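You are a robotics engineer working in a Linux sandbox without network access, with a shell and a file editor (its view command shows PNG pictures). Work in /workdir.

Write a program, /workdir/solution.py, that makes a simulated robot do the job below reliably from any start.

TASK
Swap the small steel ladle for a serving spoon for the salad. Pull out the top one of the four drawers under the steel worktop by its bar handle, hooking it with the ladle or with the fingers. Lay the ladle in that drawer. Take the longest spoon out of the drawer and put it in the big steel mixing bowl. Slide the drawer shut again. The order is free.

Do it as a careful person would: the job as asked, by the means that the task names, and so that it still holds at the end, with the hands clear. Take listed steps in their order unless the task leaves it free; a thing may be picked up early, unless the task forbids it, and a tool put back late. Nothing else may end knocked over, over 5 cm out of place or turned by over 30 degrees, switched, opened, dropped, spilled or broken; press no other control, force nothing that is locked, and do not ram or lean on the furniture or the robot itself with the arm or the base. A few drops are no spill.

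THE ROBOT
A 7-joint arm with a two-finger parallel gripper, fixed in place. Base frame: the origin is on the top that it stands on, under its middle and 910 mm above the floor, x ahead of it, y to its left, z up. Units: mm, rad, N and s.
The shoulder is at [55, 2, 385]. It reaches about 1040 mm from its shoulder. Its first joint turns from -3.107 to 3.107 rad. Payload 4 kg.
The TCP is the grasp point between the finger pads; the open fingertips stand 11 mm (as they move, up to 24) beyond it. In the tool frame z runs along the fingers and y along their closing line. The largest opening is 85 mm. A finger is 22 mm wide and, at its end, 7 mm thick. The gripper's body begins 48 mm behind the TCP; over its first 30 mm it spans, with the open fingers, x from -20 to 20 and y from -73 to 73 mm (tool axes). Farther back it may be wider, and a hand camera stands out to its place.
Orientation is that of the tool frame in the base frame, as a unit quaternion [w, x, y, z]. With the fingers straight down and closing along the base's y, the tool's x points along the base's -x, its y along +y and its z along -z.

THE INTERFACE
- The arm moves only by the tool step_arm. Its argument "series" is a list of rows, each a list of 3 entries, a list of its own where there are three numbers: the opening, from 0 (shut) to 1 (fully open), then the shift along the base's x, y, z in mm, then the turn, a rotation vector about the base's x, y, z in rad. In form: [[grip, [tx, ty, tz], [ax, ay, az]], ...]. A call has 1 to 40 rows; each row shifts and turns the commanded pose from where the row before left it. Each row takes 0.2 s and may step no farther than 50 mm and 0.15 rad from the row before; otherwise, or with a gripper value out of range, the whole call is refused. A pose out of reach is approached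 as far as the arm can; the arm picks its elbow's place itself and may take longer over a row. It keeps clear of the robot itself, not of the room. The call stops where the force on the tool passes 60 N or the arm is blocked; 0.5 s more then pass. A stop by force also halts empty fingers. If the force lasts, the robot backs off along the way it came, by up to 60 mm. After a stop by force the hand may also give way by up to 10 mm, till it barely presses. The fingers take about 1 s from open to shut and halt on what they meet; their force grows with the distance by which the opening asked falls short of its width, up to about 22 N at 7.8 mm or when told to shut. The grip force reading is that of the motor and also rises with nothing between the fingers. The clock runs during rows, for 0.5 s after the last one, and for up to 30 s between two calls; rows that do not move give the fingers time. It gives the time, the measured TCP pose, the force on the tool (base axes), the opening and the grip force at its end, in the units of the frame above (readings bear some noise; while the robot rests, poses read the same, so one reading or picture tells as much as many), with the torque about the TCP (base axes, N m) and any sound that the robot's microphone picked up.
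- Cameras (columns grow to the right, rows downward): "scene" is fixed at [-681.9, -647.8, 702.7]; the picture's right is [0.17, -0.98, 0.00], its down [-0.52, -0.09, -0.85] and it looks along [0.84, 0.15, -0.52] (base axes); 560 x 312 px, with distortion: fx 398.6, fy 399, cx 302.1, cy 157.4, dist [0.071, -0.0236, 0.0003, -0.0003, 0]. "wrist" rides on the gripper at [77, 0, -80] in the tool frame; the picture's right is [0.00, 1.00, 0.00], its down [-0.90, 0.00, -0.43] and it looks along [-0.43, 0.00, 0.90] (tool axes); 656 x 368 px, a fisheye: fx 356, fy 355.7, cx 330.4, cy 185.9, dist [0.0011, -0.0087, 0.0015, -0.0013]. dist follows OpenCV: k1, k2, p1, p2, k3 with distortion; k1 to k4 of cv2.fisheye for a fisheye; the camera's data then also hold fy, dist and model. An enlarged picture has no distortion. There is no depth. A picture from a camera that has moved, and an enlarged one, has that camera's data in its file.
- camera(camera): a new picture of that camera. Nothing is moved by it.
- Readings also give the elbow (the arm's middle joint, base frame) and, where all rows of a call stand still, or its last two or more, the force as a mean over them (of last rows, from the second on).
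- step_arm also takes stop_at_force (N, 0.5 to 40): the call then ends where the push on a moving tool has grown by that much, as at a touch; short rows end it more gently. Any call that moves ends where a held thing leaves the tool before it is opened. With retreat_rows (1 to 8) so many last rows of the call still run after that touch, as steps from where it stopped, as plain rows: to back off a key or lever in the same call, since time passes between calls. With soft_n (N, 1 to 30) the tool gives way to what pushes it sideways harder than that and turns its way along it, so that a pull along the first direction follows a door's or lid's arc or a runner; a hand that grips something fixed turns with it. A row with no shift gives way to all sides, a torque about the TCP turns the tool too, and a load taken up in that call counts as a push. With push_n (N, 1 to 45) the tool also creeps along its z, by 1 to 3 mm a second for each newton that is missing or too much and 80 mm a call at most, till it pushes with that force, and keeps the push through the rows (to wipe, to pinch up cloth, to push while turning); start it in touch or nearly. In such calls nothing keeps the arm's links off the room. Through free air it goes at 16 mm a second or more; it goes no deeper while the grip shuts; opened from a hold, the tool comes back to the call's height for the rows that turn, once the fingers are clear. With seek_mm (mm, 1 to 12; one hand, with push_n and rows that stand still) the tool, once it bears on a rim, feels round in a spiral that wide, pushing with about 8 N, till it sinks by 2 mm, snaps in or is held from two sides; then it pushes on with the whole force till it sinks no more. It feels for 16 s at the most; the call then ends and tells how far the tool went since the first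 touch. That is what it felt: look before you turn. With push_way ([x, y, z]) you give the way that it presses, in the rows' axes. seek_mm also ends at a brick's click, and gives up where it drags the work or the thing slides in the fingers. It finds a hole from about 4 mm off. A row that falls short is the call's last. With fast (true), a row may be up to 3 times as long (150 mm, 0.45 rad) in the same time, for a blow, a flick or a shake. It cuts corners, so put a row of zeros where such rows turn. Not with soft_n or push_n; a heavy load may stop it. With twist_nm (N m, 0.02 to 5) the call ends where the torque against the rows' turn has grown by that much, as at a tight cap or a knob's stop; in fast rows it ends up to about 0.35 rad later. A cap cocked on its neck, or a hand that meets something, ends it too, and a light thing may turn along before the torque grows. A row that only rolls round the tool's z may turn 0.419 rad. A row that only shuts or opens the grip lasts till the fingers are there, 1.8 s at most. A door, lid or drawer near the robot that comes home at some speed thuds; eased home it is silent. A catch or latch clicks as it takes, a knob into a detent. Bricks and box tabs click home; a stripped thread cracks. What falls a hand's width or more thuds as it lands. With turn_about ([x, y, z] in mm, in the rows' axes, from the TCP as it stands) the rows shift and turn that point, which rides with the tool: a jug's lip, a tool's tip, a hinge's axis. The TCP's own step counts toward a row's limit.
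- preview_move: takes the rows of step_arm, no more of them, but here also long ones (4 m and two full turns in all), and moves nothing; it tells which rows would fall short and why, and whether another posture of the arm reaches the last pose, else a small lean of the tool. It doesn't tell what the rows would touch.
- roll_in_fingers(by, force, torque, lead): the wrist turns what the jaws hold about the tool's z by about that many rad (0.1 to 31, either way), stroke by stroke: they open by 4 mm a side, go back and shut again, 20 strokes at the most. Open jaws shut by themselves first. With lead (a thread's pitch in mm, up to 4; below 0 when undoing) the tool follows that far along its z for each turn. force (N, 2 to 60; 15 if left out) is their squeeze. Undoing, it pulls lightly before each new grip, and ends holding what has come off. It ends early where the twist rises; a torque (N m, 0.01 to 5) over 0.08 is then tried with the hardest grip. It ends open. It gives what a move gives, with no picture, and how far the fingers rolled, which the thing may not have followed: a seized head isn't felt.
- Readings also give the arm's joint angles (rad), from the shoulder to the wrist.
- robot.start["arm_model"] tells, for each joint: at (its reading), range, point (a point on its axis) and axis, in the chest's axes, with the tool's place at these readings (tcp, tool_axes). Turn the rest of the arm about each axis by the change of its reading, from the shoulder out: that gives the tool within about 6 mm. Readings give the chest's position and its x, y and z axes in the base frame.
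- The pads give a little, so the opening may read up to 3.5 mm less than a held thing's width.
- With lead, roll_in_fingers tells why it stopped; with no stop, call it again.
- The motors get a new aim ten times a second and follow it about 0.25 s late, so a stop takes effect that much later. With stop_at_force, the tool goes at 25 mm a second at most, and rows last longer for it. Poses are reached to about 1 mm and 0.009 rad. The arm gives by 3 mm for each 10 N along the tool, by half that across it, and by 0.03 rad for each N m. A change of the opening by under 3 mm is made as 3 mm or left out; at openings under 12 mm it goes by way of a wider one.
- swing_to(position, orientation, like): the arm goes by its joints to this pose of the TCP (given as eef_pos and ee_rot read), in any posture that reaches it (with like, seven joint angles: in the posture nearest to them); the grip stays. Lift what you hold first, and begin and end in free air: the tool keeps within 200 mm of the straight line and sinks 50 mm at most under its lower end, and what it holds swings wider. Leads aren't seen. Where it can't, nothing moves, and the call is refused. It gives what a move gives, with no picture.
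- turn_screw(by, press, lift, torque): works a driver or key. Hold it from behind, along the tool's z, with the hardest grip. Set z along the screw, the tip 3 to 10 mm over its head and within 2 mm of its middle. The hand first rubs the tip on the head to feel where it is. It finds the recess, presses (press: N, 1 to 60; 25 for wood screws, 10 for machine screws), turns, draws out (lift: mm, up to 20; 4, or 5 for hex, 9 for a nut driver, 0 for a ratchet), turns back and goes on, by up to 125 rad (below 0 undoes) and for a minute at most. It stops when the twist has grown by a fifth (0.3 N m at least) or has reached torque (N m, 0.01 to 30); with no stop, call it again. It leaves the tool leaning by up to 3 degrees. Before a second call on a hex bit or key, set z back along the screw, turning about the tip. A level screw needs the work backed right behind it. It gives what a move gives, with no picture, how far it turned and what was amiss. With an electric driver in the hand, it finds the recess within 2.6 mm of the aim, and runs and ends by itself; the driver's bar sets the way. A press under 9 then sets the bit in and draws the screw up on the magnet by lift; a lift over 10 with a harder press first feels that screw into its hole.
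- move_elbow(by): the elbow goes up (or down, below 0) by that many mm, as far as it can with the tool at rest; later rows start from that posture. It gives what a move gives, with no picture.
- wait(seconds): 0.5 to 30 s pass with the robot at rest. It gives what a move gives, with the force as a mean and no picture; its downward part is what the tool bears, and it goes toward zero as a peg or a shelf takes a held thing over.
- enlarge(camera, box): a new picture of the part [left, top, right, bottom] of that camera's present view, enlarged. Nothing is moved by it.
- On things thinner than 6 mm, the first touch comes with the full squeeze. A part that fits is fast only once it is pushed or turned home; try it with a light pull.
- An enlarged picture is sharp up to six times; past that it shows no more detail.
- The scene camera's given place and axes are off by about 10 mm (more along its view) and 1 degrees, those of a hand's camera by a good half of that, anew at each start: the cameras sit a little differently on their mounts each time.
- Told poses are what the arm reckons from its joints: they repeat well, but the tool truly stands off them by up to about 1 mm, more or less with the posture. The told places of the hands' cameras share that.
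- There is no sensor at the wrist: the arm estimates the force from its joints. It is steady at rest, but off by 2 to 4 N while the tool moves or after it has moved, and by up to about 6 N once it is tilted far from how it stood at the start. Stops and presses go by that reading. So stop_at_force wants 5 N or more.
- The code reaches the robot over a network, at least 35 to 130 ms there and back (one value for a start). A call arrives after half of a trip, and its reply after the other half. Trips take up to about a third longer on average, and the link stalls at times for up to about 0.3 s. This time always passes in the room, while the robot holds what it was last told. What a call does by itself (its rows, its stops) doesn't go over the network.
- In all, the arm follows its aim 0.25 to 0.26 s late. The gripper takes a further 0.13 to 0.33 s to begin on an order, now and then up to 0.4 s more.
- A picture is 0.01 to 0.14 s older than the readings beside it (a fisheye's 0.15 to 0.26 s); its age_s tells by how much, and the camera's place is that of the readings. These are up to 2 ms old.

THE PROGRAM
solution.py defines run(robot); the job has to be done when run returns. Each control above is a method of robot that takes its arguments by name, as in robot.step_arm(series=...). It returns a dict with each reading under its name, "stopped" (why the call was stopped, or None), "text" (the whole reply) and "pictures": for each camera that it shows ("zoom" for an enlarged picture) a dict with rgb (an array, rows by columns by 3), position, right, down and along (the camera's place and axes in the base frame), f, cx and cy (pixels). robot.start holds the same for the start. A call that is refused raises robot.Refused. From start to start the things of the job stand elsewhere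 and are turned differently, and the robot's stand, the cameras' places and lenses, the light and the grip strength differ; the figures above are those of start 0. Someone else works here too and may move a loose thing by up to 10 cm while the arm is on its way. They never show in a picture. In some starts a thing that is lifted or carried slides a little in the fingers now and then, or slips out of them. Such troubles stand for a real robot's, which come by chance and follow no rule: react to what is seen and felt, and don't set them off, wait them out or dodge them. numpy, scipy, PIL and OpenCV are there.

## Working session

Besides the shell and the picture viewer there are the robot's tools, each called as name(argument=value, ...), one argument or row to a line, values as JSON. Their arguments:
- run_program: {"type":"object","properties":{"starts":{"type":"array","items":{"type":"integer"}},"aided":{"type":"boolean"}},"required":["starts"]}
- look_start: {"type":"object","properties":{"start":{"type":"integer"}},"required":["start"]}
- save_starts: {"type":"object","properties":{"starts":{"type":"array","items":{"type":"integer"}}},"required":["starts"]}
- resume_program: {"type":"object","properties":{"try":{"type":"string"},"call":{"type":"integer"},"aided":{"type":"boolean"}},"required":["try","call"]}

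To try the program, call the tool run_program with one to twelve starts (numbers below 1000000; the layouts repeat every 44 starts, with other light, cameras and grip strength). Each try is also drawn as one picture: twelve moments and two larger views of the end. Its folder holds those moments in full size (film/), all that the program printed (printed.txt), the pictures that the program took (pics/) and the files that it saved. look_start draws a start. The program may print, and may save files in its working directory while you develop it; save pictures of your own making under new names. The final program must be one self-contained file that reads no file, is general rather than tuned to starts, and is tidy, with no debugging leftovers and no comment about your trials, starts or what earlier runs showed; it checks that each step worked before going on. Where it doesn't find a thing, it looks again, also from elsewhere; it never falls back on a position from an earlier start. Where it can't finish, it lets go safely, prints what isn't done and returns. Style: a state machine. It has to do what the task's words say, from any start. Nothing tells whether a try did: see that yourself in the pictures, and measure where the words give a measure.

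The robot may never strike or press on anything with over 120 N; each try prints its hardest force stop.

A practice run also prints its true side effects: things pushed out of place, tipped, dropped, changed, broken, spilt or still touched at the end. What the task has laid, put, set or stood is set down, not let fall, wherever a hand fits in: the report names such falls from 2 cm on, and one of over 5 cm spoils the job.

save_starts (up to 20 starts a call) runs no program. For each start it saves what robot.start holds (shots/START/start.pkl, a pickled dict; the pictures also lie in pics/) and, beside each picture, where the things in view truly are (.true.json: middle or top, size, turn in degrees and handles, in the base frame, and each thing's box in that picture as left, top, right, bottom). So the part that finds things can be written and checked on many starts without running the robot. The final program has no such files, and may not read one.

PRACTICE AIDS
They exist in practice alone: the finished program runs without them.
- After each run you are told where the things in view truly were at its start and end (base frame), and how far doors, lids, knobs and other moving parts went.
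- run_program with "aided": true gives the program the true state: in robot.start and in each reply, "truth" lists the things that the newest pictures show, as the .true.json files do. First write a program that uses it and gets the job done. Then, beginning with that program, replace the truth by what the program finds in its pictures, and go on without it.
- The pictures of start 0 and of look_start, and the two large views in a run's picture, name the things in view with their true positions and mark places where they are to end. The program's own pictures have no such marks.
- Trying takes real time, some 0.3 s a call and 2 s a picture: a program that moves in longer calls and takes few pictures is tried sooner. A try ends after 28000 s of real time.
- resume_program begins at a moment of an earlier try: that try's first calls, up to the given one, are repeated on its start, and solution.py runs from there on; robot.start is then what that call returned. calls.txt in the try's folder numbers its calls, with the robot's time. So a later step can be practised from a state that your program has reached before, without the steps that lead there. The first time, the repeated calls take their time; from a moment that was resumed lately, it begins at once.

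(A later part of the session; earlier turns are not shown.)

```bash
cd /workdir; cat dev/p_plan.py
```

```text
# ---------------------------------------------------------------- the things and the room

class Shape:
    """A utensil as it lies on its back: u runs towards its head, v across it and z up from the top.

    The handle has rows of u, half width and z. The head is its rim, shrunk by some scale at each depth.
    grips are the u at which to take it and rolls the ways in which it may lie, the likely ones first. roll_cost
    tells how much a radian of roll counts against what a picture shows.
    """

    def __init__(self, name, handle, end, rim, inward, rings, grips, rolls, roll_cost):
        self.name, self.handle, self.rim, self.inward = name, np.array(handle, float), rim, np.array(inward, float)
        self.grips, self.rolls, self.roll_cost = np.array(grips, float), rolls, roll_cost
        middle = (rim.min(axis=0) + rim.max(axis=0)) / 2
        self.head = np.vstack([middle + scale * (rim - middle) + depth * self.inward for depth, scale in rings])
        sides = self.sides(np.linspace(*self.handle[[0, -1], 0], 14))
        self.points = np.vstack([*sides, end, self.head[::max(len(rim) // 12, 1)]])
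        self.tips = np.array([self.spine(self.handle[0, 0]), middle])

    def half_width(self, u):
        return np.interp(u, *self.handle[:, :2].T)

    def spine(self, u):
        return np.stack([u, 0 * u, np.interp(u, *self.handle[:, ::2].T)], axis=-1)

    def sides(self, u, toward=UP):
        """The handle's two edges as seen from this way; its cross section is an oval, 2.5 mm thick."""
        radii = np.column_stack([0 * u, self.half_width(u), 0 * u + 1.25])
        stretched = radii * [0, toward[2], -toward[1]]
        edge = radii * stretched / (np.linalg.norm(stretched, axis=1, keepdims=True) + 1e-9)
        return [self.spine(u) + side * edge for side in (1, -1)]


def circle(centre, normal, radius):
    angles = np.linspace(0, 2 * np.pi, 49)
    return centre + radius * np.column_stack([np.cos(angles), np.sin(angles)]) @ axes_from(normal, [1, 0, 0])[:, :2].T


def mirrored(half):
    """The closed curve made of this half and its mirror image."""
    half = np.array(half, float)
    return np.vstack([half, half[::-1] * [1, -1, 1], half[:1]])


LADLE = Shape("ladle", [(-90, 9.4, 27.6), (-50, 6.8, 19.4), (10, 5, 6.4), (36, 4.4, 2.7), (62, 5.2, 1.2)],
              end=mirrored([(-100, 9, 16), (-78, 8, 0)]), rim=circle([73.7, 0, 29.8], [-0.961, 0, 0.276], 28.3),
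              inward=(0.961, 0, -0.276), rings=((0, 1), (10, 0.95), (17, 0.87), (22, 0.75), (24.4, 0.62)),
              grips=(-15, -35, -55), rolls=((0,), (0.7, -0.7), (1.4, -1.4, 2.2, -2.2, 3.14)), roll_cost=0.02)
SPOON = Shape("spoon", [(-131, 6, 2), (-121, 8.1, 2.3), (-99, 7.5, 2.6), (-49, 6.1, 8), (0, 3.8, 15.5), (30, 3.2, 18.5),
                        (53, 4.8, 17)], end=mirrored([(-132, 4, 0), (-112, 8, 0)]),
              rim=mirrored([(55.4, 5.4, 14.5), (59, 12.3, 14.4), (63.8, 18.3, 14.2), (70.7, 23.8, 14.3),
                            (80.5, 28.2, 14.5), (92.4, 29.3, 14.8), (104, 27.7, 15.2), (116, 23.3, 15.9),
                            (127, 16.6, 16.1), (135.2, 8, 16.4)]),
              inward=(0, 0, -1), rings=((0, 1), (7, 0.7), (12.5, 0.42), (15, 0.05)),
              grips=(12, -28, 28, -8, -48, -68), rolls=((0,), (0.28, -0.28)), roll_cost=0.1)


class Utensil:
    """A shape at a place."""

    def __init__(self, shape, origin, axes):
        self.shape, self.origin, self.axes = shape, np.asarray(origin, float), axes

    @classmethod
    def lying(cls, shape, place, bearing, roll=0.0):
        """At rest on a level top, the middle of its handle over this place and its head towards this bearing."""
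        rolled = turn([1, 0, 0], roll)
        points = shape.points @ rolled.T
        a, b = (part[part[:, 2].argmin()] for part in (points[points[:, 0] < 0], points[points[:, 0] > 0]))
        axes = turn(UP, bearing) @ turn([0, 1, 0], np.arctan2(b[2] - a[2], b[0] - a[0])) @ rolled
        return cls(shape, place - axes @ shape.spine(0.0) * [1, 1, 0] - (shape.points @ axes[2]).min() * UP, axes)

    def at(self, local):
        return self.origin + np.asarray(local) @ self.axes.T

    def ends(self):
        """The end of the handle and the middle of the head."""
        return self.at(self.shape.tips)

    def rest(self):
        """The place, bearing and roll of a lying utensil."""
        place = np.append(self.at(self.shape.spine(0.0))[:2], self.at(self.shape.points)[:, 2].min())
        return place, np.arctan2(self.axes[1, 0], self.axes[0, 0]), np.arctan2(*self.axes[2, 1:])

    def ground(self):
        """The height of the top that a lying utensil is on: the drawer's floor or the worktop."""
        return FLOOR if self.origin[2] < FLOOR / 2 else 0.0

    def in_tool(self, p, R):
        return Utensil(self.shape, R.T @ (self.origin - p), R.T @ self.axes)

    def carried(self, p, R):
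        """Where a utensil given in tool axes is while the tool is at this pose."""
        return Utensil(self.shape, p + R @ self.origin, R @ self.axes)

    def tool_pose(self, goal):
        """The tool pose that brings a utensil given in tool axes to goal."""
        R = goal.axes @ self.axes.T
        return goal.origin - R @ self.origin, R


class Bowl:
    """The mixing bowl: the middle of its foot, and its axes, since it may stand a little tilted on something."""

    def __init__(self, place, tilt=(0.0, 0.0)):
        self.foot = np.array([place[0], place[1], 40 * np.hypot(*tilt)])
        self.axes = Rotation.from_rotvec([*tilt, 0]).as_matrix()
        self.top = self.foot + BOWL_HEIGHT * self.axes[:, 2]

    def holding(self, thing, bearing):
        """A thing given in the bowl's axes, turned round in the bowl to this bearing."""
        return thing.carried(self.foot, self.axes @ turn(UP, bearing))


BOWL_RADIUS, BOWL_HEIGHT = 129.0, 125.0
BOWL_PROFILE = np.array([(0, 4), (55, 4), (80, 20), (100, 45), (114, 80), (123, 122), (130, 124)], float)
FLOOR, WALL_TOP, HALF_WIDTH, FRONT_WALL, BACK_WALL = -150.0, -73.0, 254.0, 74.0, 560.0      # inside the shut top drawer
BAR_HEIGHT, DRAWER_PITCH = -113.0, 144.0
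EDGE = 18.0                 # the worktop's edge, behind the shut drawer's bar
SHUT, UNLATCHED, FULL_PULL = 6.0, 120.0, 472.0      # how far the drawer is out
COLUMN_RADIUS = 65.0        # the arm's own foot
HANDLE_OPENING = 32.0
PICK_OPENING = 36.0
CLOSING_STEPS = (PICK_OPENING, 27.0, 20.0)
HOVER = 130.0


class Room:
    """What is known of the furniture and the things, and how clear of it all the hand is."""

    def __init__(self, arm):
        self.arm = arm
        self.frame = None           # its origin lies over the middle of the shut drawer's handle
        self.pulled = 0.0
        self.bowl = None
        self.ladle = None
        self.spoon_in_bowl = None

    def drawer_floor(self):
        """Two opposite corners of the drawer's floor."""
        return np.array([(-HALF_WIDTH, FRONT_WALL - self.pulled), (HALF_WIDTH, BACK_WALL - self.pulled)])

    def boxes(self):
        """Worktop, cabinets under and over it, the drawer's front and walls, and other things on the top."""
        out = self.pulled
        return [((-2000, EDGE, -40), (2000, 900, 0)),
                ((-2000, 40, -900), (-HALF_WIDTH, 900, -40)),
                ((HALF_WIDTH, 40, -900), (2000, 900, -40)),
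                ((-290, 40, -900), (290, 900, -160)),
                ((-290, 55, -62), (290, 900, -40)),
                ((-2000, 430, 580), (2000, 900, 1300)),
                ((-290, 40 - out, -190), (290, 59 - out, -43)),
                ((-270, 40 - out, -190), (270, FRONT_WALL - out, WALL_TOP)),
                ((-270, 40 - out, -190), (-HALF_WIDTH, 40, WALL_TOP)),
                ((HALF_WIDTH, 40 - out, -190), (270, 40, WALL_TOP)),
                ((-270, BACK_WALL - out, -190), (270, 900, WALL_TOP)),
                ((-2000, -20, 0), (2000, 900, 135)) if self.bowl is None else ((-2000, 400, 0), (2000, 900, 320))]

    def gaps(self, points, resting):
        """The distance of each point from the room; resting points may touch what things lie on."""
        local = self.frame.local(points)
        gaps = [box_distance(local, low, high) for low, high in self.boxes()]
        gaps[0] = np.where(resting & (local[:, 1] > EDGE) & (local[:, 2] > -10), np.inf, gaps[0])
        gaps.append(np.where(resting | (local[:, 1] < 40 - self.pulled), np.inf, local[:, 2] - FLOOR))
        gaps.append(segment_distance(points, self.arm.shoulder * [1, 1, 0], self.arm.shoulder) - COLUMN_RADIUS)
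        if self.bowl is not None:
            x, y, z = ((points - self.bowl.foot) @ self.bowl.axes).T
            section = np.column_stack([np.hypot(x, y), z])
            gaps += [segment_distance(section, a, b) for a, b in zip(BOWL_PROFILE, BOWL_PROFILE[1:])]
        if self.spoon_in_bowl is not None:
            gaps.append(segment_distance(points, *self.spoon_in_bowl.ends()) - 15)
        return np.min(gaps, axis=0)

    def clearance(self, p, R, opening, held=None):
        """The gap between the room and the hand with what it holds."""
        centres, radii = self.arm.balls(p, R, opening)
        gap = (self.gaps(centres, radii < 5.5) - radii).min()
        if held is not None:
            gap = min(gap, self.gaps(held.carried(p, R).at(held.shape.points), np.array(True)).min())
        return float(gap)

    def headroom(self, p, R, opening, held=None):
        """The height of the hand and what it holds over the worktop, where other things may stand."""
        centres, radii = hand_balls(p, R, opening)
        points = centres - radii[:, None] * UP
        if held is not None:
            points = np.vstack([points, held.carried(p, R).at(held.shape.points)])
        local = self.frame.local(points)
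        return local[local[:, 1] > EDGE, 2].min(initial=np.inf)


# ---------------------------------------------------------------- planning

class HandleMoves:
    """Tool poses at the drawer's bar. slope turns the tool about the bar, lean tips it along the bar."""

    def __init__(self, arm, room):
        self.arm, self.room = arm, room
        self.side = np.sign(np.dot(room.frame.origin - arm.shoulder, room.frame.x))

    def way(self, lean, slope):
        frame = self.room.frame
        return frame.x * self.side * np.sin(lean) + (frame.y * np.sin(slope) - UP * np.cos(slope)) * np.cos(lean)

    def bar(self, offset, pulled):
        return self.room.frame.at(-offset * self.side, -pulled, BAR_HEIGHT)

    def pinch(self, lean, slope, pulled):
        """The bar between the pads, the upper finger behind it."""
        z = self.way(lean, slope)
        return self.bar(25, pulled) - 8 * z, axes_from(z, self.room.frame.x * self.side)

    def hook(self, pulled, gap=0.0):
        """The shut fingers between the bar and the drawer's front."""
        R = axes_from(self.way(0.45, np.interp(pulled, (140, 240), (0.3, 0.05))), -self.room.frame.y)
        return self.bar(52, pulled) - (17 + gap) * R[:, 0] - 11 * R[:, 2], R

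    def push(self, lean, pulled, gap=0.0):
        """The shut fingers against the bar's outer side."""
        R = axes_from(self.way(lean, np.interp(pulled, (120, 320), (0.45, 0.0))), -self.room.frame.y)
        return self.bar(78, pulled) + (17 + gap) * R[:, 0] - 8 * R[:, 2], R

    def pinch_angles(self, pulled):
        """The most upright pinch that clears the worktop and stays in reach up to pulled."""
        for lean, slope in itertools.product(np.radians(np.arange(25, 56, 5)), np.radians(np.arange(40, 76, 2.5))):
            p, R = self.pinch(lean, slope, self.room.pulled)
            if (self.room.clearance(p, R, HANDLE_OPENING) > 6
                    and self.arm.reaches((p - 100 * R[:, 2], R), (p, R), self.pinch(lean, slope, pulled))):
                return lean, slope
        raise Trouble("the drawer's handle is out of reach")

    def push_lean(self, pulled):
        """The most upright push that is in reach from a drawer this far out till it is shut, or None."""
        return next((lean for lean in (0.35, 0.52, 0.7) if self.arm.reaches(
            *(self.push(lean, out, gap=9) for out in np.linspace(pulled, -20, 8)), spare=4)), None)

    def longest_pull(self):
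        """How far the drawer can be drawn out and still be pushed back."""
        return next(pulled for pulled in np.arange(FULL_PULL, -1, -4)
                    if pulled == 0 or self.arm.reaches(self.hook(pulled), spare=4) and self.push_lean(pulled + 3))


def grasps(arm, room, thing, grips, spare):
    """Grasps across a handle with the fingertips spare mm over the top that it lies on.

    grips are pairs of a place on the handle and its cost. Cheap, upright and roomy grasps come first.
    """
    shape, (place, bearing, _), options, tight = thing.shape, thing.rest(), [], []
    way = heading(bearing)
    for pitch, roll, camera_side in itertools.product(np.arange(-44, 45, 4), np.arange(-44, 45, 4), (1, -1)):
        R = axes_from(turn(way, np.radians(roll)) @ turn(np.cross(UP, way), np.radians(pitch)) @ -UP, way * camera_side)
        cost = (abs(pitch) + 2.2 * abs(roll) + (shape is SPOON and camera_side == 1) * 40
                - 4 * np.dot(R[:, 0], level(place)))
        options += [(cost + more, u, R) for u, more in grips]
    for _, u, R in sorted(options, key=lambda option: option[0]):
        p = thing.at(shape.spine(u)) - 12 * R[:, 2]
        if not arm.reaches((p, R)):
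            continue
        lowest = min(lowest_point(p, R, opening) for opening in (CLOSING_STEPS[-1], 8))
        p = p + R[:, 2] * (place[2] + spare - lowest) / R[2, 2]
        deepest = max(np.dot(thing.at(side[0]) - p, R[:, 2]) for side in shape.sides(np.array([u])))
        if (deepest < tip_reach(8) - 4.5 and room.clearance(p, R, PICK_OPENING) > 4
                and arm.reaches((p - HOVER * R[:, 2], R), (p, R), (p + 50 * UP, R))):
            gap = min(room.clearance(p - back * R[:, 2], R, PICK_OPENING) for back in (0, 40, 80, HOVER))
            if gap > 8:
                yield p, R
            elif gap > 4:
                tight.append((p, R))
    yield from tight


def plan_lift(arm, room, held, p, R, height):
    """Tool poses that raise a held thing from where it lay, drawing it from under the worktop or the bowl first."""
    def clear(poses, gap):
        return all(room.clearance(*pose, 12, held) > gap for pose in between(poses, 15))

    frame, start = room.frame, min(room.clearance(p, R, 12, held), 8) - 1
    slanting = ((p + 35 * UP - out * frame.y, R) for out in (0, 15, 30))
    loose = next((pose for pose in slanting if clear([(p, R), pose], start)), None)
    if loose is None:
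        return None
    for out, aside, tip in sorted(itertools.product(np.arange(-20, 221, 20), (0, -30, 30, -70, 70), (0, 0.25, -0.25)),
                                  key=lambda option: abs(option[0]) + 2 * abs(option[1]) + 200 * abs(option[2])):
        free = (loose[0] + 100 * abs(tip) * UP - out * frame.y + aside * frame.x, turn(frame.x, tip) @ R)
        if room.clearance(*free, 12, held) > 10:
            top = (arm.raised(*free, height), free[1])
            if (top[0] is not None and arm.reaches((p, R), free, top, spare=4)
                    and clear([top, free], 10) and clear([free, loose], start)):
                return [loose, free, top]
    return None


@functools.lru_cache(maxsize=None)
def leaning_spoon(lean, roll, skew=0.0):
    """The spoon in a bowl at the origin: its handle just over the rim at +x, its head just over the inner wall."""
    axes = turn(UP, np.pi + skew) @ turn([0, 1, 0], lean) @ turn([1, 0, 0], roll)
    origins = [BOWL_RADIUS - 4, 0, BOWL_HEIGHT + 4] - SPOON.spine(np.arange(-125.0, 20)) @ axes.T
    x, y, z = np.moveaxis(origins[:, None] + SPOON.head @ axes.T, -1, 0)
    return Utensil(SPOON, origins[np.argmax(np.all(z > np.interp(np.hypot(x, y), *BOWL_PROFILE.T) + 2, axis=1))], axes)


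def plan_lean(arm, room, held):
    """The tool pose that leans the spoon in the bowl with its handle out of the way, or None."""
    options, bearings = [], np.arange(0, 2 * np.pi, 0.175)
    for lean, roll, bearing in itertools.product((0.67, 0.78), (0, 0.17, -0.17, 0.35, -0.35), bearings):
        goal = room.bowl.holding(leaning_spoon(lean, roll), bearing)
        p, R = held.tool_pose(goal)
        joints, end = arm.posture(p, R, spare=4), goal.ends()[0]
        depth = room.frame.local(end)[1]
        if joints is None or depth > 370 or np.hypot(*(end - arm.shoulder)[:2]) < 140:
            continue
        near_ladle = 0 if room.ladle is None else max(260 - np.hypot(*(end - room.ladle.origin)[:2]), 0)
        strain = (0.5 * abs(joints[4]) + 2 * max(abs(joints[6]) - 2, 0) + max(0.8 - joints[3], 0)
                  + 3 * max(0.6 - joints[5], 0))
        options.append((12 * lean + 4 * abs(roll) + strain + (max(EDGE + 100 - depth, 0) + near_ladle) / 60, p, R))
    for _, p, R in sorted(options, key=lambda option: option[0]):
        if (arm.reaches((p + 160 * UP, R), (p, R), (p - 110 * R[:, 2], R), spare=4)
                and all(room.clearance(p - back * R[:, 2], R, 30) > 10 for back in (0, 50, 110))):
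            return p, R
    return None


def plan_lay(arm, room, thing, held, floor_map):
    """The tool pose that lays a thing, turned as little as can be, on a roomy part of the drawer's floor; or None."""
    frame, options, (_, bearing_now, roll_now) = room.frame, [], thing.rest()
    fingers = (grid((-11, 12, 22), (-25, 26, 50), (15, 16)) - held.origin) @ held.axes
    places = grid((-230, 231, 10), (FRONT_WALL + 16 - room.pulled, EDGE - 20, 10), (FLOOR, FLOOR + 1))
    places = frame.origin + places @ frame.axes.T
    for bearing, more_roll in itertools.product(np.arctan2(frame.x[1], frame.x[0]) + np.radians(np.arange(0, 360, 15)),
                                                (0, 0.25, -0.25, 0.5, -0.5)):
        lying = Utensil.lying(held.shape, np.zeros(3), bearing, roll_now + more_roll)
        p, R = held.tool_pose(lying)
        drop = max(2 - lowest_point(p, R, PICK_OPENING), 0)
        footprint = lying.at(np.vstack([held.shape.points, fingers]))
        gaps = floor_map.gap(frame.local(places[:, None] + footprint)[..., :2]).min(axis=1)
        cost = 3 * np.arccos(np.cos(bearing - bearing_now)) + 30 * abs(more_roll) + drop
        options += [(cost - min(gaps[i], 40) - gaps[i] / 10, places[i] + p + drop * UP, R)
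                    for i in np.flatnonzero((gaps > 4) & (drop < 10) & arm.spans(places + p, R))]
    for _, p, R in sorted(options, key=lambda option: option[0]):
        above = list(between([(p, R), (p + (130 - p[2]) * UP, R)], 25))
        if (arm.reaches((p - 120 * R[:, 2], R), (p, R), *above)
                and all(room.clearance(p - back * R[:, 2], R, opening) > 10
                        for back, opening in ((120, FULL_OPENING), (110, FULL_OPENING), (60, PICK_OPENING)))
                and all(room.clearance(*pose, PICK_OPENING, held) > 10 for pose in above)):
            return p, R
    return None


# A way to draw a thing along: the tool's pose and opening at the thing, its shift from there, and its way off.
Drag = collections.namedtuple("Drag", "p R opening shift away")


def plan_fetch(arm, room, thing):
    """The longest drag towards the robot of a thing on the worktop, with its head between the fingers; or None."""
    head, handle = thing.at(thing.shape.head), thing.at(thing.shape.spine(np.arange(-80.0, 50, 5)))
    middle = (head.min(axis=0) + head.max(axis=0)) / 2
    way = level(arm.shoulder - middle)
    if np.ptp(head @ np.cross(UP, way)) > 68:
        return None
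    for length, lean, back in itertools.product((100, 70, 45, 25), np.arange(0, 1, 0.04), (6, 14)):
        R = axes_from(-UP * np.cos(lean) - way * np.sin(lean), -way)
        p = middle - back * R[:, 2]
        poses = [(p + up * UP + along * way, R) for along in (0, length) for up in (0, 90)]
        centres, radii = hand_balls(p, R, FULL_OPENING)
        if (arm.reaches(*poses, spare=4) and lowest_point(p, R, 30) > 1.5
                and np.min(np.linalg.norm(centres - handle[:, None], axis=2) - radii) > 6
                and all(room.clearance(*pose, FULL_OPENING, thing.in_tool(p, R)) > 8 for pose in poses)):
            return Drag(p, R, FULL_OPENING, length * way, 90 * UP)
    return None


def plan_rake(arm, room, thing):
    """A drag into the open part of the drawer, with the shut fingertips behind the handle or in the head; or None."""
    frame, shape, options, (place, bearing, _) = room.frame, thing.shape, [], thing.rest()
    local = frame.local(place)[:2]
    to_open = frame.axes[:, :2] @ (np.clip(local, (-120, FRONT_WALL + 100 - room.pulled), (120, -80)) - local)
    way = heading(bearing + np.pi / 2)
    if abs(np.dot(way, to_open)) < 10:
        return None
    way *= np.sign(np.dot(way, to_open))
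    spots = [(abs(u) / 60 + (24 - behind) / 4, thing.at(shape.spine(u)), behind)
             for u in np.linspace(12, shape.handle[0, 0] + 15, 4) for behind in (24, 16)]
    if np.dot(thing.axes[2], shape.inward) < -0.7:
        spots.append((0.3, thing.ends()[1], 0))
    for back, aside, spin in grid((0, 1.3, 0.2), (-0.9, 1, 0.3), (0, 6.2, np.pi / 12)):
        z = unit(aside * np.cross(UP, way) - back * way - UP)
        R = turn(z, spin) @ axes_from(z, way)
        options += [(cost + back + abs(aside), spot - behind * np.hypot(1, back) * way, R)
                    for cost, spot, behind in spots]
    for _, spot, R in sorted(options, key=lambda option: option[0]):
        p = spot + R[:, 2] * (max(spot[2] - 10, FLOOR + 1.5) - lowest_point(spot, R, 0)) / R[2, 2]
        poses = [(end - back * R[:, 2], R) for end in (p, p + 45 * way) for back in (0, 40, 80, HOVER)]
        centres, radii = hand_balls(p, R, 0)
        if (np.all((centres[:, 2] - radii)[radii > 6.5] > FLOOR + 24) and arm.reaches(*poses)
                and all(room.clearance(*pose, 0) > 7 for pose in poses)):
            return Drag(p, R, 0.0, 45 * way, -HOVER * R[:, 2])
    return None


def plan_view(arm, room, target, distance, way=-UP):
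    """A tool pose from which the hand camera looks at target as nearly this way as it can."""
    out, options = level(target - arm.shoulder), []
    for lean, spin in itertools.product((0, 0.2, -0.2, 0.4, -0.4, 0.65, 0.9, 1.2), np.radians(np.arange(0, 360, 20))):
        along = unit(unit(way) + lean * out)
        p, R = camera_pose(target - distance * along, along, turn(along, spin) @ axes_from(along, UP + out)[:, 0])
        joints = arm.posture(p, R)
        if joints is not None:
            options.append((8 * abs(lean) + 0.6 * abs(joints[4]) + 0.25 * abs(joints[6] - arm.joints[6])
                            + 2 * max(0.7 - joints[5], 0), p, R))
    for _, p, R in sorted(options, key=lambda option: option[0]):
        if room.clearance(p, R, FULL_OPENING) > 30 and room.headroom(p, R, FULL_OPENING) > 90:
            return p, R
    return None


def plan_route(arm, room, p, R, held=None):
    """Where to rise to, and where to come down from, on the lowest clear way to a pose; or None."""
    def margins(poses):
        return np.min([(room.clearance(*pose, arm.opening, held), room.headroom(*pose, arm.opening, held))
                       for pose in poses], axis=0)

    if not arm.reaches((p, R), spare=2):
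        return None
    ends, routes = [(arm.p, arm.R), (p, R)], []
    for height in (-np.inf, 60, 130, 200, 270, 340, 410):
        start, goal = (arm.raised(*end, height) for end in ends)
        if start is None or goal is None:
            continue
        first = arm.posture(start, arm.R, spare=4) if start[2] > arm.p[2] else arm.joints
        across = [arm.tool_pose(joints) for joints in np.linspace(first, arm.posture(goal, R, spare=2), 16)[1:]]
        routes.append((margins(between([ends[0], (start, arm.R), *across, ends[1]], 25)), (start, goal)))
        if np.all(routes[-1][0] > np.minimum(margins(ends) - 3, (25, 90))):
            return routes[-1][1]
    return next((route for margin, route in routes if np.all(margin > np.minimum(margins(ends) - 3, (10, 60)))), None)
```

```bash
cd /workdir; cat dev/p_job.py
```

```text
# ---------------------------------------------------------------- the job

State = enum.Enum("State", "SURVEY FIND_DRAWER FIND_THINGS UNLATCH DRAW_OUT TAKE_SPOON PUT_SPOON TAKE_LADLE LAY_LADLE "
                           "SHUT_DRAWER WITHDRAW DONE")
MAX_TRIES = 5
# For trouble in a state: the state to try again from, and the state to go on with once the tries are used up.
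ON_TROUBLE = {
    State.SURVEY: (State.SURVEY, State.DONE),
    State.FIND_DRAWER: (State.SURVEY, State.DONE),
    State.FIND_THINGS: (State.FIND_THINGS, State.DONE),
    State.UNLATCH: (State.UNLATCH, State.SHUT_DRAWER),
    State.DRAW_OUT: (State.DRAW_OUT, State.SHUT_DRAWER),
    State.TAKE_SPOON: (State.TAKE_SPOON, State.TAKE_LADLE),
    State.PUT_SPOON: (State.TAKE_SPOON, State.TAKE_LADLE),
    State.TAKE_LADLE: (State.TAKE_LADLE, State.SHUT_DRAWER),
    State.LAY_LADLE: (State.TAKE_LADLE, State.SHUT_DRAWER),
    State.SHUT_DRAWER: (State.SHUT_DRAWER, State.WITHDRAW),
    State.WITHDRAW: (State.WITHDRAW, State.DONE),
}


# A place in the counter's frame to look at: from how far, how much slanting into the counter, and with the whole lens?
View = collections.namedtuple("View", "place distance slant wide", defaults=(0.0, False))


class Job:
    """The state machine. Each state is a method that checks its own result and returns the next state."""

    def __init__(self, robot):
        self.robot = robot
        self.arm = Arm(robot)
        self.room = Room(self.arm)
        self.mount = np.zeros(6)
        self.tries = collections.Counter()      # how often each state ran into trouble
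        self.fumbles = collections.Counter()    # how often in a row the fingers got no hold of each utensil
        self.pictures = []          # the newest round of pictures
        self.missed = None          # the shape that the last search did not find
        self.side = None            # on which side of the robot, along the counter, the job lies
        self.release = None         # the tool pose at which to let go of a held thing
        self.way_back = []          # tool poses that take a held thing back to where it lay
        self.ladle_laid = False
        self.drawer_shut = True

    def run(self):
        state = State.SURVEY
        while state is not State.DONE:
            try:
                state = getattr(self, state.name.lower())()
            except (Trouble, self.robot.Refused) as trouble:
                print(f"{state.name}: {trouble}")
                self.get_clear()
                self.tries[state] += 1
                state = ON_TROUBLE[state][self.tries[state] >= MAX_TRIES]
        undone = [words for words, done in (("the longest spoon is not in the bowl", self.room.spoon_in_bowl),
                                            ("the ladle is not in the drawer", self.ladle_laid),
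                                            ("the drawer is not shut", self.drawer_shut)) if not done]
        print("Not done: " + "; ".join(undone) + "." if undone else "Done.")

    # ------------------------------------------------------------ moving

    def go(self, p, R):
        """Rises as far as need be, goes across and comes down. The way across is planned anew once raised."""
        arm = self.arm
        for _ in range(4):
            route = plan_route(arm, self.room, p, R, arm.held)
            if route is None:
                break
            if arm.miss(route[0], arm.R) < 8:
                arm.travel(route[1], R)
                arm.line(p, R)
                return
            arm.line(route[0])
        raise OutOfReach("no way there is clear")

    def approach(self, p, R, slow, force=8.0):
        """The last stretch to a pose, slowly and ready for a touch; how far short of it the tool stays."""
        self.arm.line(p + slow, R, step=25)
        self.arm.follow([(p, R)], step=5, stop_at_force=force)
        return float(np.linalg.norm(self.arm.p - p))

    def back_off(self, distance):
        self.arm.line(self.arm.p - distance * self.arm.R[:, 2], step=25)

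    def let_go(self, opening):
        """Lets go of the held thing, draws the hand back, and gives where the thing was left."""
        thing, self.arm.held = self.arm.held.carried(self.arm.p, self.arm.R), None
        self.arm.set_opening(opening)
        self.back_off(110)
        self.arm.set_opening(FULL_OPENING)
        return thing

    def get_clear(self):
        """After trouble: takes a held thing back to where it lay, and draws the empty hand away."""
        arm, failures = self.arm, (Trouble, self.robot.Refused)
        with contextlib.suppress(*failures):
            if arm.held is not None:
                self.go(*self.way_back[0])
                arm.follow(self.way_back[1:-1], step=20)
                self.approach(*self.way_back[-1], self.way_back[-2][0] - self.way_back[-1][0])
                self.let_go(PICK_OPENING)
                return
        with contextlib.suppress(*failures):
            if arm.held is not None:
                arm.follow([(arm.p + (FLOOR - arm.p[2]) * UP, arm.R)], step=5, stop_at_force=8)
        arm.held = None
        with contextlib.suppress(*failures):
            if arm.grip == 0 and arm.opening > EMPTY:
                arm.set_opening(HANDLE_OPENING)
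            if self.room.frame is not None and arm.p[2] < 200:
                self.back_off(90)
        with contextlib.suppress(*failures):
            if arm.p[2] < 60:
                arm.line(arm.p + 60 * UP)
            arm.set_opening(FULL_OPENING)

    # ------------------------------------------------------------ looking

    def snap(self, wide):
        """What the hand camera shows once the arm has come to rest: all of it, or its middle square enlarged."""
        self.arm.note(self.robot.wait(seconds=0.5))
        if wide:
            return self.robot.camera(camera="wrist")["pictures"]["wrist"]
        height, width = self.robot.start["pictures"]["wrist"]["rgb"].shape[:2]
        box = [(width - height) // 2, 0, (width + height) // 2, height]
        return self.robot.enlarge(camera="wrist", box=box)["pictures"]["zoom"]

    def picture(self, wide=False):
        return Picture(self.snap(wide), self.mount, self.arm.opening)

    def look(self, views):
        """Pictures of the views that are in reach."""
        self.pictures, frame = [], self.room.frame
        for view in views:
            pose = plan_view(self.arm, self.room, frame.at(*view.place), view.distance, view.slant * frame.y - UP)
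            if pose is not None:
                with contextlib.suppress(OutOfReach):
                    self.go(*pose)
                    self.pictures.append(self.picture(view.wide))
        return self.pictures

    def search(self, find, *rounds):
        """Takes the views of one round after another till find gives something for a round's pictures; else None."""
        found = (find(pictures) for pictures in map(self.look, rounds) if pictures)
        return next((result for result in found if result is not None), None)

    def worktop_views(self):
        """Rounds of views that cover more and more of the worktop."""
        return ([View((x * self.side, 170, 0), 500) for x in (-190, 190)],
                [View((x * self.side, 140, 0), 420, 0.35) for x in (130, -130)],
                [View((x * self.side, 200, 0), 480) for x in (-430, 430)])

    def drawer_views(self):
        """Rounds of views of the open drawer: from above, then slanting in under the worktop."""
        middle = (FRONT_WALL - self.room.pulled + EDGE) / 2
        return ([View((x * self.side, middle, FLOOR), 460) for x in (-110, 110)],
                [View((0, EDGE - 50, FLOOR), 480, 0.6)],
                [View((x * self.side, EDGE, FLOOR), 400, 0.9) for x in (-130, 130)])

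    def inspect(self, thing):
        """Looks from close by at where a utensil is thought to lie; gives it as it is seen, and how well it shows."""
        room, height = self.room, thing.ground()
        for _ in range(2):
            x, y, _ = room.frame.local(thing.ends().mean(axis=0))
            hidden = room.frame.local(thing.at(thing.shape.points))[:, 1].max() - EDGE + 25 if height == FLOOR else 0
            slant = max(hidden, 0) / 110 + 0.1 * (sum(self.tries.values()) % 3)
            views = ([View((x, y, height), 360, slant + more)] for more in (0, 0.25, 0.5))
            seen, quality = self.search(lambda pictures: find_lying(thing.shape, pictures, room, height, thing),
                                        *views) or (None, 0.0)
            if quality < MAYBE or np.linalg.norm(seen.origin - thing.origin) < 40:
                break
            thing = seen
        return seen, quality

    def confirm(self, thing, quality):
        """Inspects a utensil that is believed in this much; the belief stands if it is seen to lie just so."""
        seen, close = self.inspect(thing)
        agrees = close > MAYBE and np.abs(seen.ends() - thing.ends()).max() < 18
        return seen, max(close, quality) if agrees else close

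    def seek(self, shape, rounds, expected=None):
        """A lying utensil, checked from close by: the first that surely shows, else the likeliest; or None.

        Once a search has missed it, it may show less well.
        """
        best = (None, LIKELY - 0.05 * (self.missed is shape))
        if expected is not None:
            best = highest([best, self.inspect(expected)])
        for views in rounds:
            if best[1] > SURE:
                break
            thing, quality = find_lying(shape, self.look(views), self.room, views[0].place[2])
            if quality > MAYBE:
                best = highest([best, self.confirm(thing, quality)])
        self.missed = shape if best[0] is None else None
        return best[0]

    def seek_bowl(self):
        room = self.room
        rounds = [] if room.bowl is None else [[View(room.frame.local(room.bowl.top), 400)]]
        bowl = self.search(lambda pictures: find_bowl(pictures, room), *rounds, *self.worktop_views())
        if bowl is None:
            raise Trouble("the mixing bowl is not to be seen")
        room.bowl = bowl

    def seek_spoon_in_bowl(self):
        """Looks into the bowl and notes whether the spoon is in it."""
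        def find(pictures):
            room.bowl = find_bowl(pictures, room) or room.bowl
            return find_in_bowl(pictures[0], room)

        room = self.room
        place = room.frame.local(room.bowl.top)
        room.spoon_in_bowl = self.search(find, [View(place, 400)], [View(place, 350, 0.3)])
        return room.spoon_in_bowl

    def measure_pull(self):
        """How far the drawer is out. What the arm reckons is finer than a picture, so it stands if that agrees."""
        room = self.room
        views = ((room.pulled, 0.35 if room.pulled < 60 else 0.1), (room.pulled, 0.7), (100, 0.4), (330, 0.2))
        seen = self.search(lambda pictures: find_pull(pictures[0], room.frame),
                           *([View((0, -out, BAR_HEIGHT), 340, slant)] for out, slant in views))
        if seen is None:
            raise Trouble("the drawer's handle is not to be seen")
        if abs(seen - room.pulled) > 7:
            room.pulled = max(seen, 0.0)
        return room.pulled

    # ------------------------------------------------------------ picking up

    def plan_take(self, thing, height, plan_release):
        """A grasp of a utensil, the poses that lift it to this height, and the pose at which to let it go; or None.

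        After a fumble the fingers go for another part of the handle, and lower.
        """
        fumbles = self.fumbles[thing.shape]
        favourite = thing.shape.grips[fumbles % 2]
        grips = [(u, 0.4 * abs(u - favourite) + 300 * crowding(self.pictures, thing, u)) for u in thing.shape.grips]
        for p, R in itertools.islice(grasps(self.arm, self.room, thing, grips, 1.5 - 0.7 * min(fumbles, 3)), 100):
            held = thing.in_tool(p, R)
            lift = plan_lift(self.arm, self.room, held, p, R, height)
            release = lift and plan_release(thing, held)
            if release:
                return p, R, lift, release
        return None

    def draw_near(self, thing):
        """Draws a utensil that cannot be grasped from under the worktop, or from too far off."""
        arm = self.arm
        drag = (plan_rake if thing.ground() == FLOOR else plan_fetch)(arm, self.room, thing)
        if drag is None:
            raise Trouble(f"the {thing.shape.name} is out of reach")
        arm.set_opening(drag.opening)
        self.go(drag.p + drag.away, drag.R)
        if self.approach(drag.p, drag.R, 50 * unit(drag.away), force=6) > 10:
            raise Trouble("the fingers met something on their way down")
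        arm.set_opening(0)
        arm.follow([(arm.p + drag.shift, drag.R)], step=4, stop_at_force=12)
        arm.set_opening(drag.opening)
        arm.line(arm.p + 5 * UP + 0.2 * drag.away)
        arm.line(arm.p + 0.7 * drag.away, step=25)
        arm.set_opening(FULL_OPENING)

    def take(self, thing, height, plan_release):
        """Takes a utensil by its handle and lifts it to this height."""
        arm, name = self.arm, thing.shape.name
        plan = self.plan_take(thing, height, plan_release)
        for _ in range(4):
            if plan is None:
                self.draw_near(thing)
                thing, quality = self.inspect(thing)
                if quality < LIKELY:
                    raise Trouble(f"the {name} is no longer to be seen")
                plan = self.plan_take(thing, height, plan_release)
        if plan is None:
            raise Trouble(f"no grasp of the {name} is in reach")
        p, R, lift, self.release = plan
        self.go(p - HOVER * R[:, 2], R)
        self.fumbles[thing.shape] += 1
        self.close_in(p, R)
        if not EMPTY < arm.set_opening(0) < 22:
            raise Trouble(f"the fingers did not shut on the {name}'s handle")
        arm.held, self.way_back = thing.in_tool(p, R), lift[::-1] + [(p, R)]
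        for poses, step in ((lift[:1], 8), (lift[1:], 25)):
            if not arm.follow(poses, step):
                raise Trouble(f"the {name} does not come free")
            self.fumbles[thing.shape] = 0

    def close_in(self, p, R):
        """Brings the fingers down round a handle; a leaning hand narrows them on the way to keep them off the top."""
        slow = -60 * R[:, 2]
        for opening in CLOSING_STEPS:
            back = max(lowest_point(p, R, CLOSING_STEPS[-1]) - lowest_point(p, R, opening), 0) / -R[2, 2]
            self.arm.set_opening(opening)
            if self.approach(p - back * R[:, 2], R, slow + back * R[:, 2]) > 6:
                raise Trouble("the fingers met something on their way down")
            if back < 1:
                return
            slow = self.arm.p - p

    # ------------------------------------------------------------ states

    def survey(self):
        """Looks down from high up where the scene camera points, for the hand camera's mount and the top's edge."""
        arm, start, room = self.arm, self.robot.start["pictures"], self.room
        scene = start["scene"]
        aim = scene["position"] - scene["along"] * scene["position"][2] / scene["along"][2]
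        attempt = self.tries[State.SURVEY] + self.tries[State.FIND_DRAWER]
        bearing = np.arctan2(aim[1], aim[0]) + 0.15 * attempt * (-1) ** attempt
        shots = []
        for out in (heading(bearing + offset) for offset in (-0.3, 0.3, 0.0)):
            pose = camera_pose(arm.shoulder * [1, 1, 0] + 430 * out + 530 * UP, -UP, out)
            (arm.travel if room.frame is None else self.go)(*pose)
            shots.append(self.snap(wide=True))
        mount = find_mount([Picture(shot, self.mount, None) for shot in shots + [start["wrist"]]])
        eye, p, R = Picture(shots[-1], mount, None).eye, arm.p, arm.R
        for spin in (turn(out, 0.65 * np.sign(arm.joints[0])), turn(UP, 1.5)):
            arm.travel(eye + spin @ (p - eye), spin @ R)
            shots.append(self.snap(wide=True))
        *downwards, aside, spun = (Picture(shot, mount, arm.opening) for shot in shots)
        self.mount = find_turn(downwards[-1], spun, aside, mount)
        for picture in downwards + [spun]:
            picture.set_mount(self.mount)
        room.frame = find_edge(downwards + [spun])
        if room.frame is None:
            raise Trouble("the worktop's edge is not to be seen")
        self.side = np.sign(np.dot(aim, room.frame.x))
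        return State.FIND_DRAWER

    def find_drawer(self):
        """Looks along the front under the worktop for the stack of four drawers."""
        room = self.room
        along = self.search(lambda pictures: find_drawers(pictures[0], room.frame),
                            *([View((x * self.side, 0, -160), 430, 1.0, wide=True)] for x in (560, 750, 350)))
        if along is None:
            raise Trouble("the drawers are not to be seen")
        room.frame = Frame(room.frame.at(along, 0, 0), room.frame.y)
        return State.FIND_THINGS

    def find_things(self):
        """Looks over the worktop, sets the frame right by its edge, and finds the bowl and the ladle."""
        room, pictures = self.room, self.look(self.worktop_views()[0])
        if pictures:
            room.frame = fit_edge(pictures, room.frame)
            room.bowl = find_bowl(pictures, room)
        if room.bowl is None:
            self.seek_bowl()
        ladle, quality = find_lying(LADLE, pictures, room, 0.0)
        room.ladle = ladle if quality > SURE else self.seek(LADLE, self.worktop_views())
        if room.ladle is None:
            raise Trouble("the ladle is not to be seen")
        return State.UNLATCH

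    def unlatch(self):
        """Takes the bar between the fingers and pulls the drawer off its catch, far enough to hook it from above."""
        arm, room = self.arm, self.room
        if self.measure_pull() > UNLATCHED - 15:
            return State.DRAW_OUT
        moves = HandleMoves(arm, room)
        angles = moves.pinch_angles(UNLATCHED)
        p, R = moves.pinch(*angles, room.pulled)
        self.go(p - 100 * R[:, 2], R)
        arm.set_opening(HANDLE_OPENING)
        if self.approach(p, R, -35 * R[:, 2], force=12) > 6 or not 7 < arm.set_opening(0) < 16:
            raise Trouble("the fingers did not get round the bar")
        self.drawer_shut = False
        off_catch = moves.pinch(*angles, min(room.pulled + 50, UNLATCHED))
        if arm.follow([off_catch], step=3):
            arm.follow([moves.pinch(*angles, UNLATCHED)], step=12, start=off_catch)
        room.pulled += np.dot(p - arm.p, room.frame.y)
        arm.set_opening(HANDLE_OPENING)
        self.back_off(70)
        arm.set_opening(FULL_OPENING)
        if self.measure_pull() < UNLATCHED - 15:
            raise Trouble("the drawer did not follow the hand")
        return State.DRAW_OUT

    def draw_out(self):
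        """Hooks the shut fingers behind the bar and draws the drawer out as far as the arm can push it back from."""
        arm, room = self.arm, self.room
        moves = HandleMoves(arm, room)
        goal = moves.longest_pull()
        if self.tries[State.DRAW_OUT] and self.measure_pull() > goal - 25:
            return State.TAKE_SPOON
        p, R = moves.hook(room.pulled, gap=4)
        arm.set_opening(0)
        self.go(p - 80 * R[:, 2], R)
        if self.approach(p, R, -40 * R[:, 2], force=10) > 6:
            raise Trouble("the fingers did not get behind the bar")
        path = [moves.hook(pulled) for pulled in np.linspace(room.pulled + 15, goal - 20, 5)]
        if arm.follow(path, step=14):
            arm.follow([moves.hook(goal - 3)], step=5, stop_at_force=12, start=path[-1])
        room.pulled += np.dot(p - arm.p, room.frame.y)
        arm.follow([(arm.p + 2 * room.frame.y, arm.R)])
        self.back_off(110)
        arm.set_opening(FULL_OPENING)
        if self.measure_pull() < goal - 25:
            raise Trouble("the drawer did not come all the way")
        return State.TAKE_SPOON

    def take_spoon(self):
        """Looks where the bowl is by now and that it is empty, then takes the spoon from wherever it lies."""
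        arm, room = self.arm, self.room
        if self.seek_spoon_in_bowl():
            return State.TAKE_LADLE
        spoon = self.seek(SPOON, self.drawer_views() + self.worktop_views())
        if spoon is None:
            raise Trouble("the longest spoon is not to be seen")
        self.take(spoon, 170, lambda _, held: plan_lean(arm, room, held))
        return State.PUT_SPOON

    def put_spoon(self):
        """Leans the spoon in the bowl; looks from over the bowl, and again before letting go, that it has stayed."""
        def stayed():
            return moved < 6 or bowl_shows(self.picture(wide=True), room)

        arm, room, moved = self.arm, self.room, np.inf
        for _ in range(4):
            pose = plan_lean(arm, room, arm.held)
            if pose is None:
                raise Trouble("the bowl is out of reach with this hold of the spoon")
            p, R = pose
            self.go(p + 150 * UP, R)
            if stayed():
                if self.approach(p, R, 110 * UP) < 40 and stayed():
                    break
                arm.line(p + 150 * UP, R, step=15)
            before = room.bowl
            self.seek_bowl()
            moved = np.linalg.norm(room.bowl.top - before.top)
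        else:
            raise Trouble("the spoon does not go into the bowl")
        room.spoon_in_bowl = self.let_go(30)
        if not self.seek_spoon_in_bowl():
            raise Trouble("the spoon is not to be seen in the bowl")
        return State.TAKE_LADLE

    def take_ladle(self):
        """Maps the free part of the drawer's floor, then takes the ladle from wherever it lies."""
        room = self.room
        from_above, *slanting = self.drawer_views()
        floor_map = self.search(lambda pictures: FloorMap(pictures, room), from_above)
        if floor_map is None:
            raise Trouble("the drawer's floor is not to be seen")
        ladle = self.seek(LADLE, (from_above, *self.worktop_views(), *slanting), room.ladle)
        if ladle is None:
            raise Trouble("the ladle is not to be seen")
        room.ladle, self.ladle_laid = ladle, ladle.ground() == FLOOR
        self.take(ladle, 110, lambda thing, held: plan_lay(self.arm, room, thing, held, floor_map))
        self.ladle_laid = False
        return State.LAY_LADLE

    def lay_ladle(self):
        p, R = self.release
        self.go(p + (130 - p[2]) * UP, R)
        self.approach(p, R, 35 * UP)
        _, quality = self.confirm(self.let_go(PICK_OPENING), SURE)
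        if quality < LIKELY and self.seek(LADLE, self.drawer_views()) is None:
            raise Trouble("the ladle is not to be seen in the drawer")
        self.ladle_laid = True
        return State.SHUT_DRAWER

    def shut_drawer(self):
        """Pushes on the bar with the shut fingers, and eases the drawer home till its catch clicks."""
        arm, room = self.arm, self.room
        if self.drawer_shut:
            return State.WITHDRAW
        moves, force = HandleMoves(arm, room), min(25 + 8 * self.tries[State.SHUT_DRAWER], 40)
        lean = moves.push_lean(self.measure_pull()) or 0.7
        p, R = moves.push(lean, room.pulled, gap=9)
        arm.set_opening(0)
        self.go(p - 100 * R[:, 2], R)
        if self.approach(p, R, -40 * R[:, 2], force=10) > 6:
            raise Trouble("the fingers did not get in front of the bar")
        path = [moves.push(lean, pulled) for pulled in np.linspace(room.pulled + 9, min(room.pulled + 9, 25), 6)]
        if arm.follow(path, step=14):
            arm.follow([moves.push(lean, -25)], step=4, stop_at_force=force, start=path[-1])
        pressed_home = arm.clicked or force == 40
        room.pulled = max(room.pulled + 7 + np.dot(p - arm.p, room.frame.y), 0.0)
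        arm.line(arm.p - 15 * room.frame.y - 80 * arm.R[:, 2], step=25)
        arm.set_opening(FULL_OPENING)
        if self.measure_pull() > SHUT or not pressed_home:
            raise Trouble("the drawer is not home")
        self.drawer_shut = True
        return State.WITHDRAW

    def withdraw(self):
        """Ends high over the bowl, with a last look that the spoon is still in it."""
        self.seek_spoon_in_bowl()
        return State.DONE


def run(robot):
    Job(robot).run()
```

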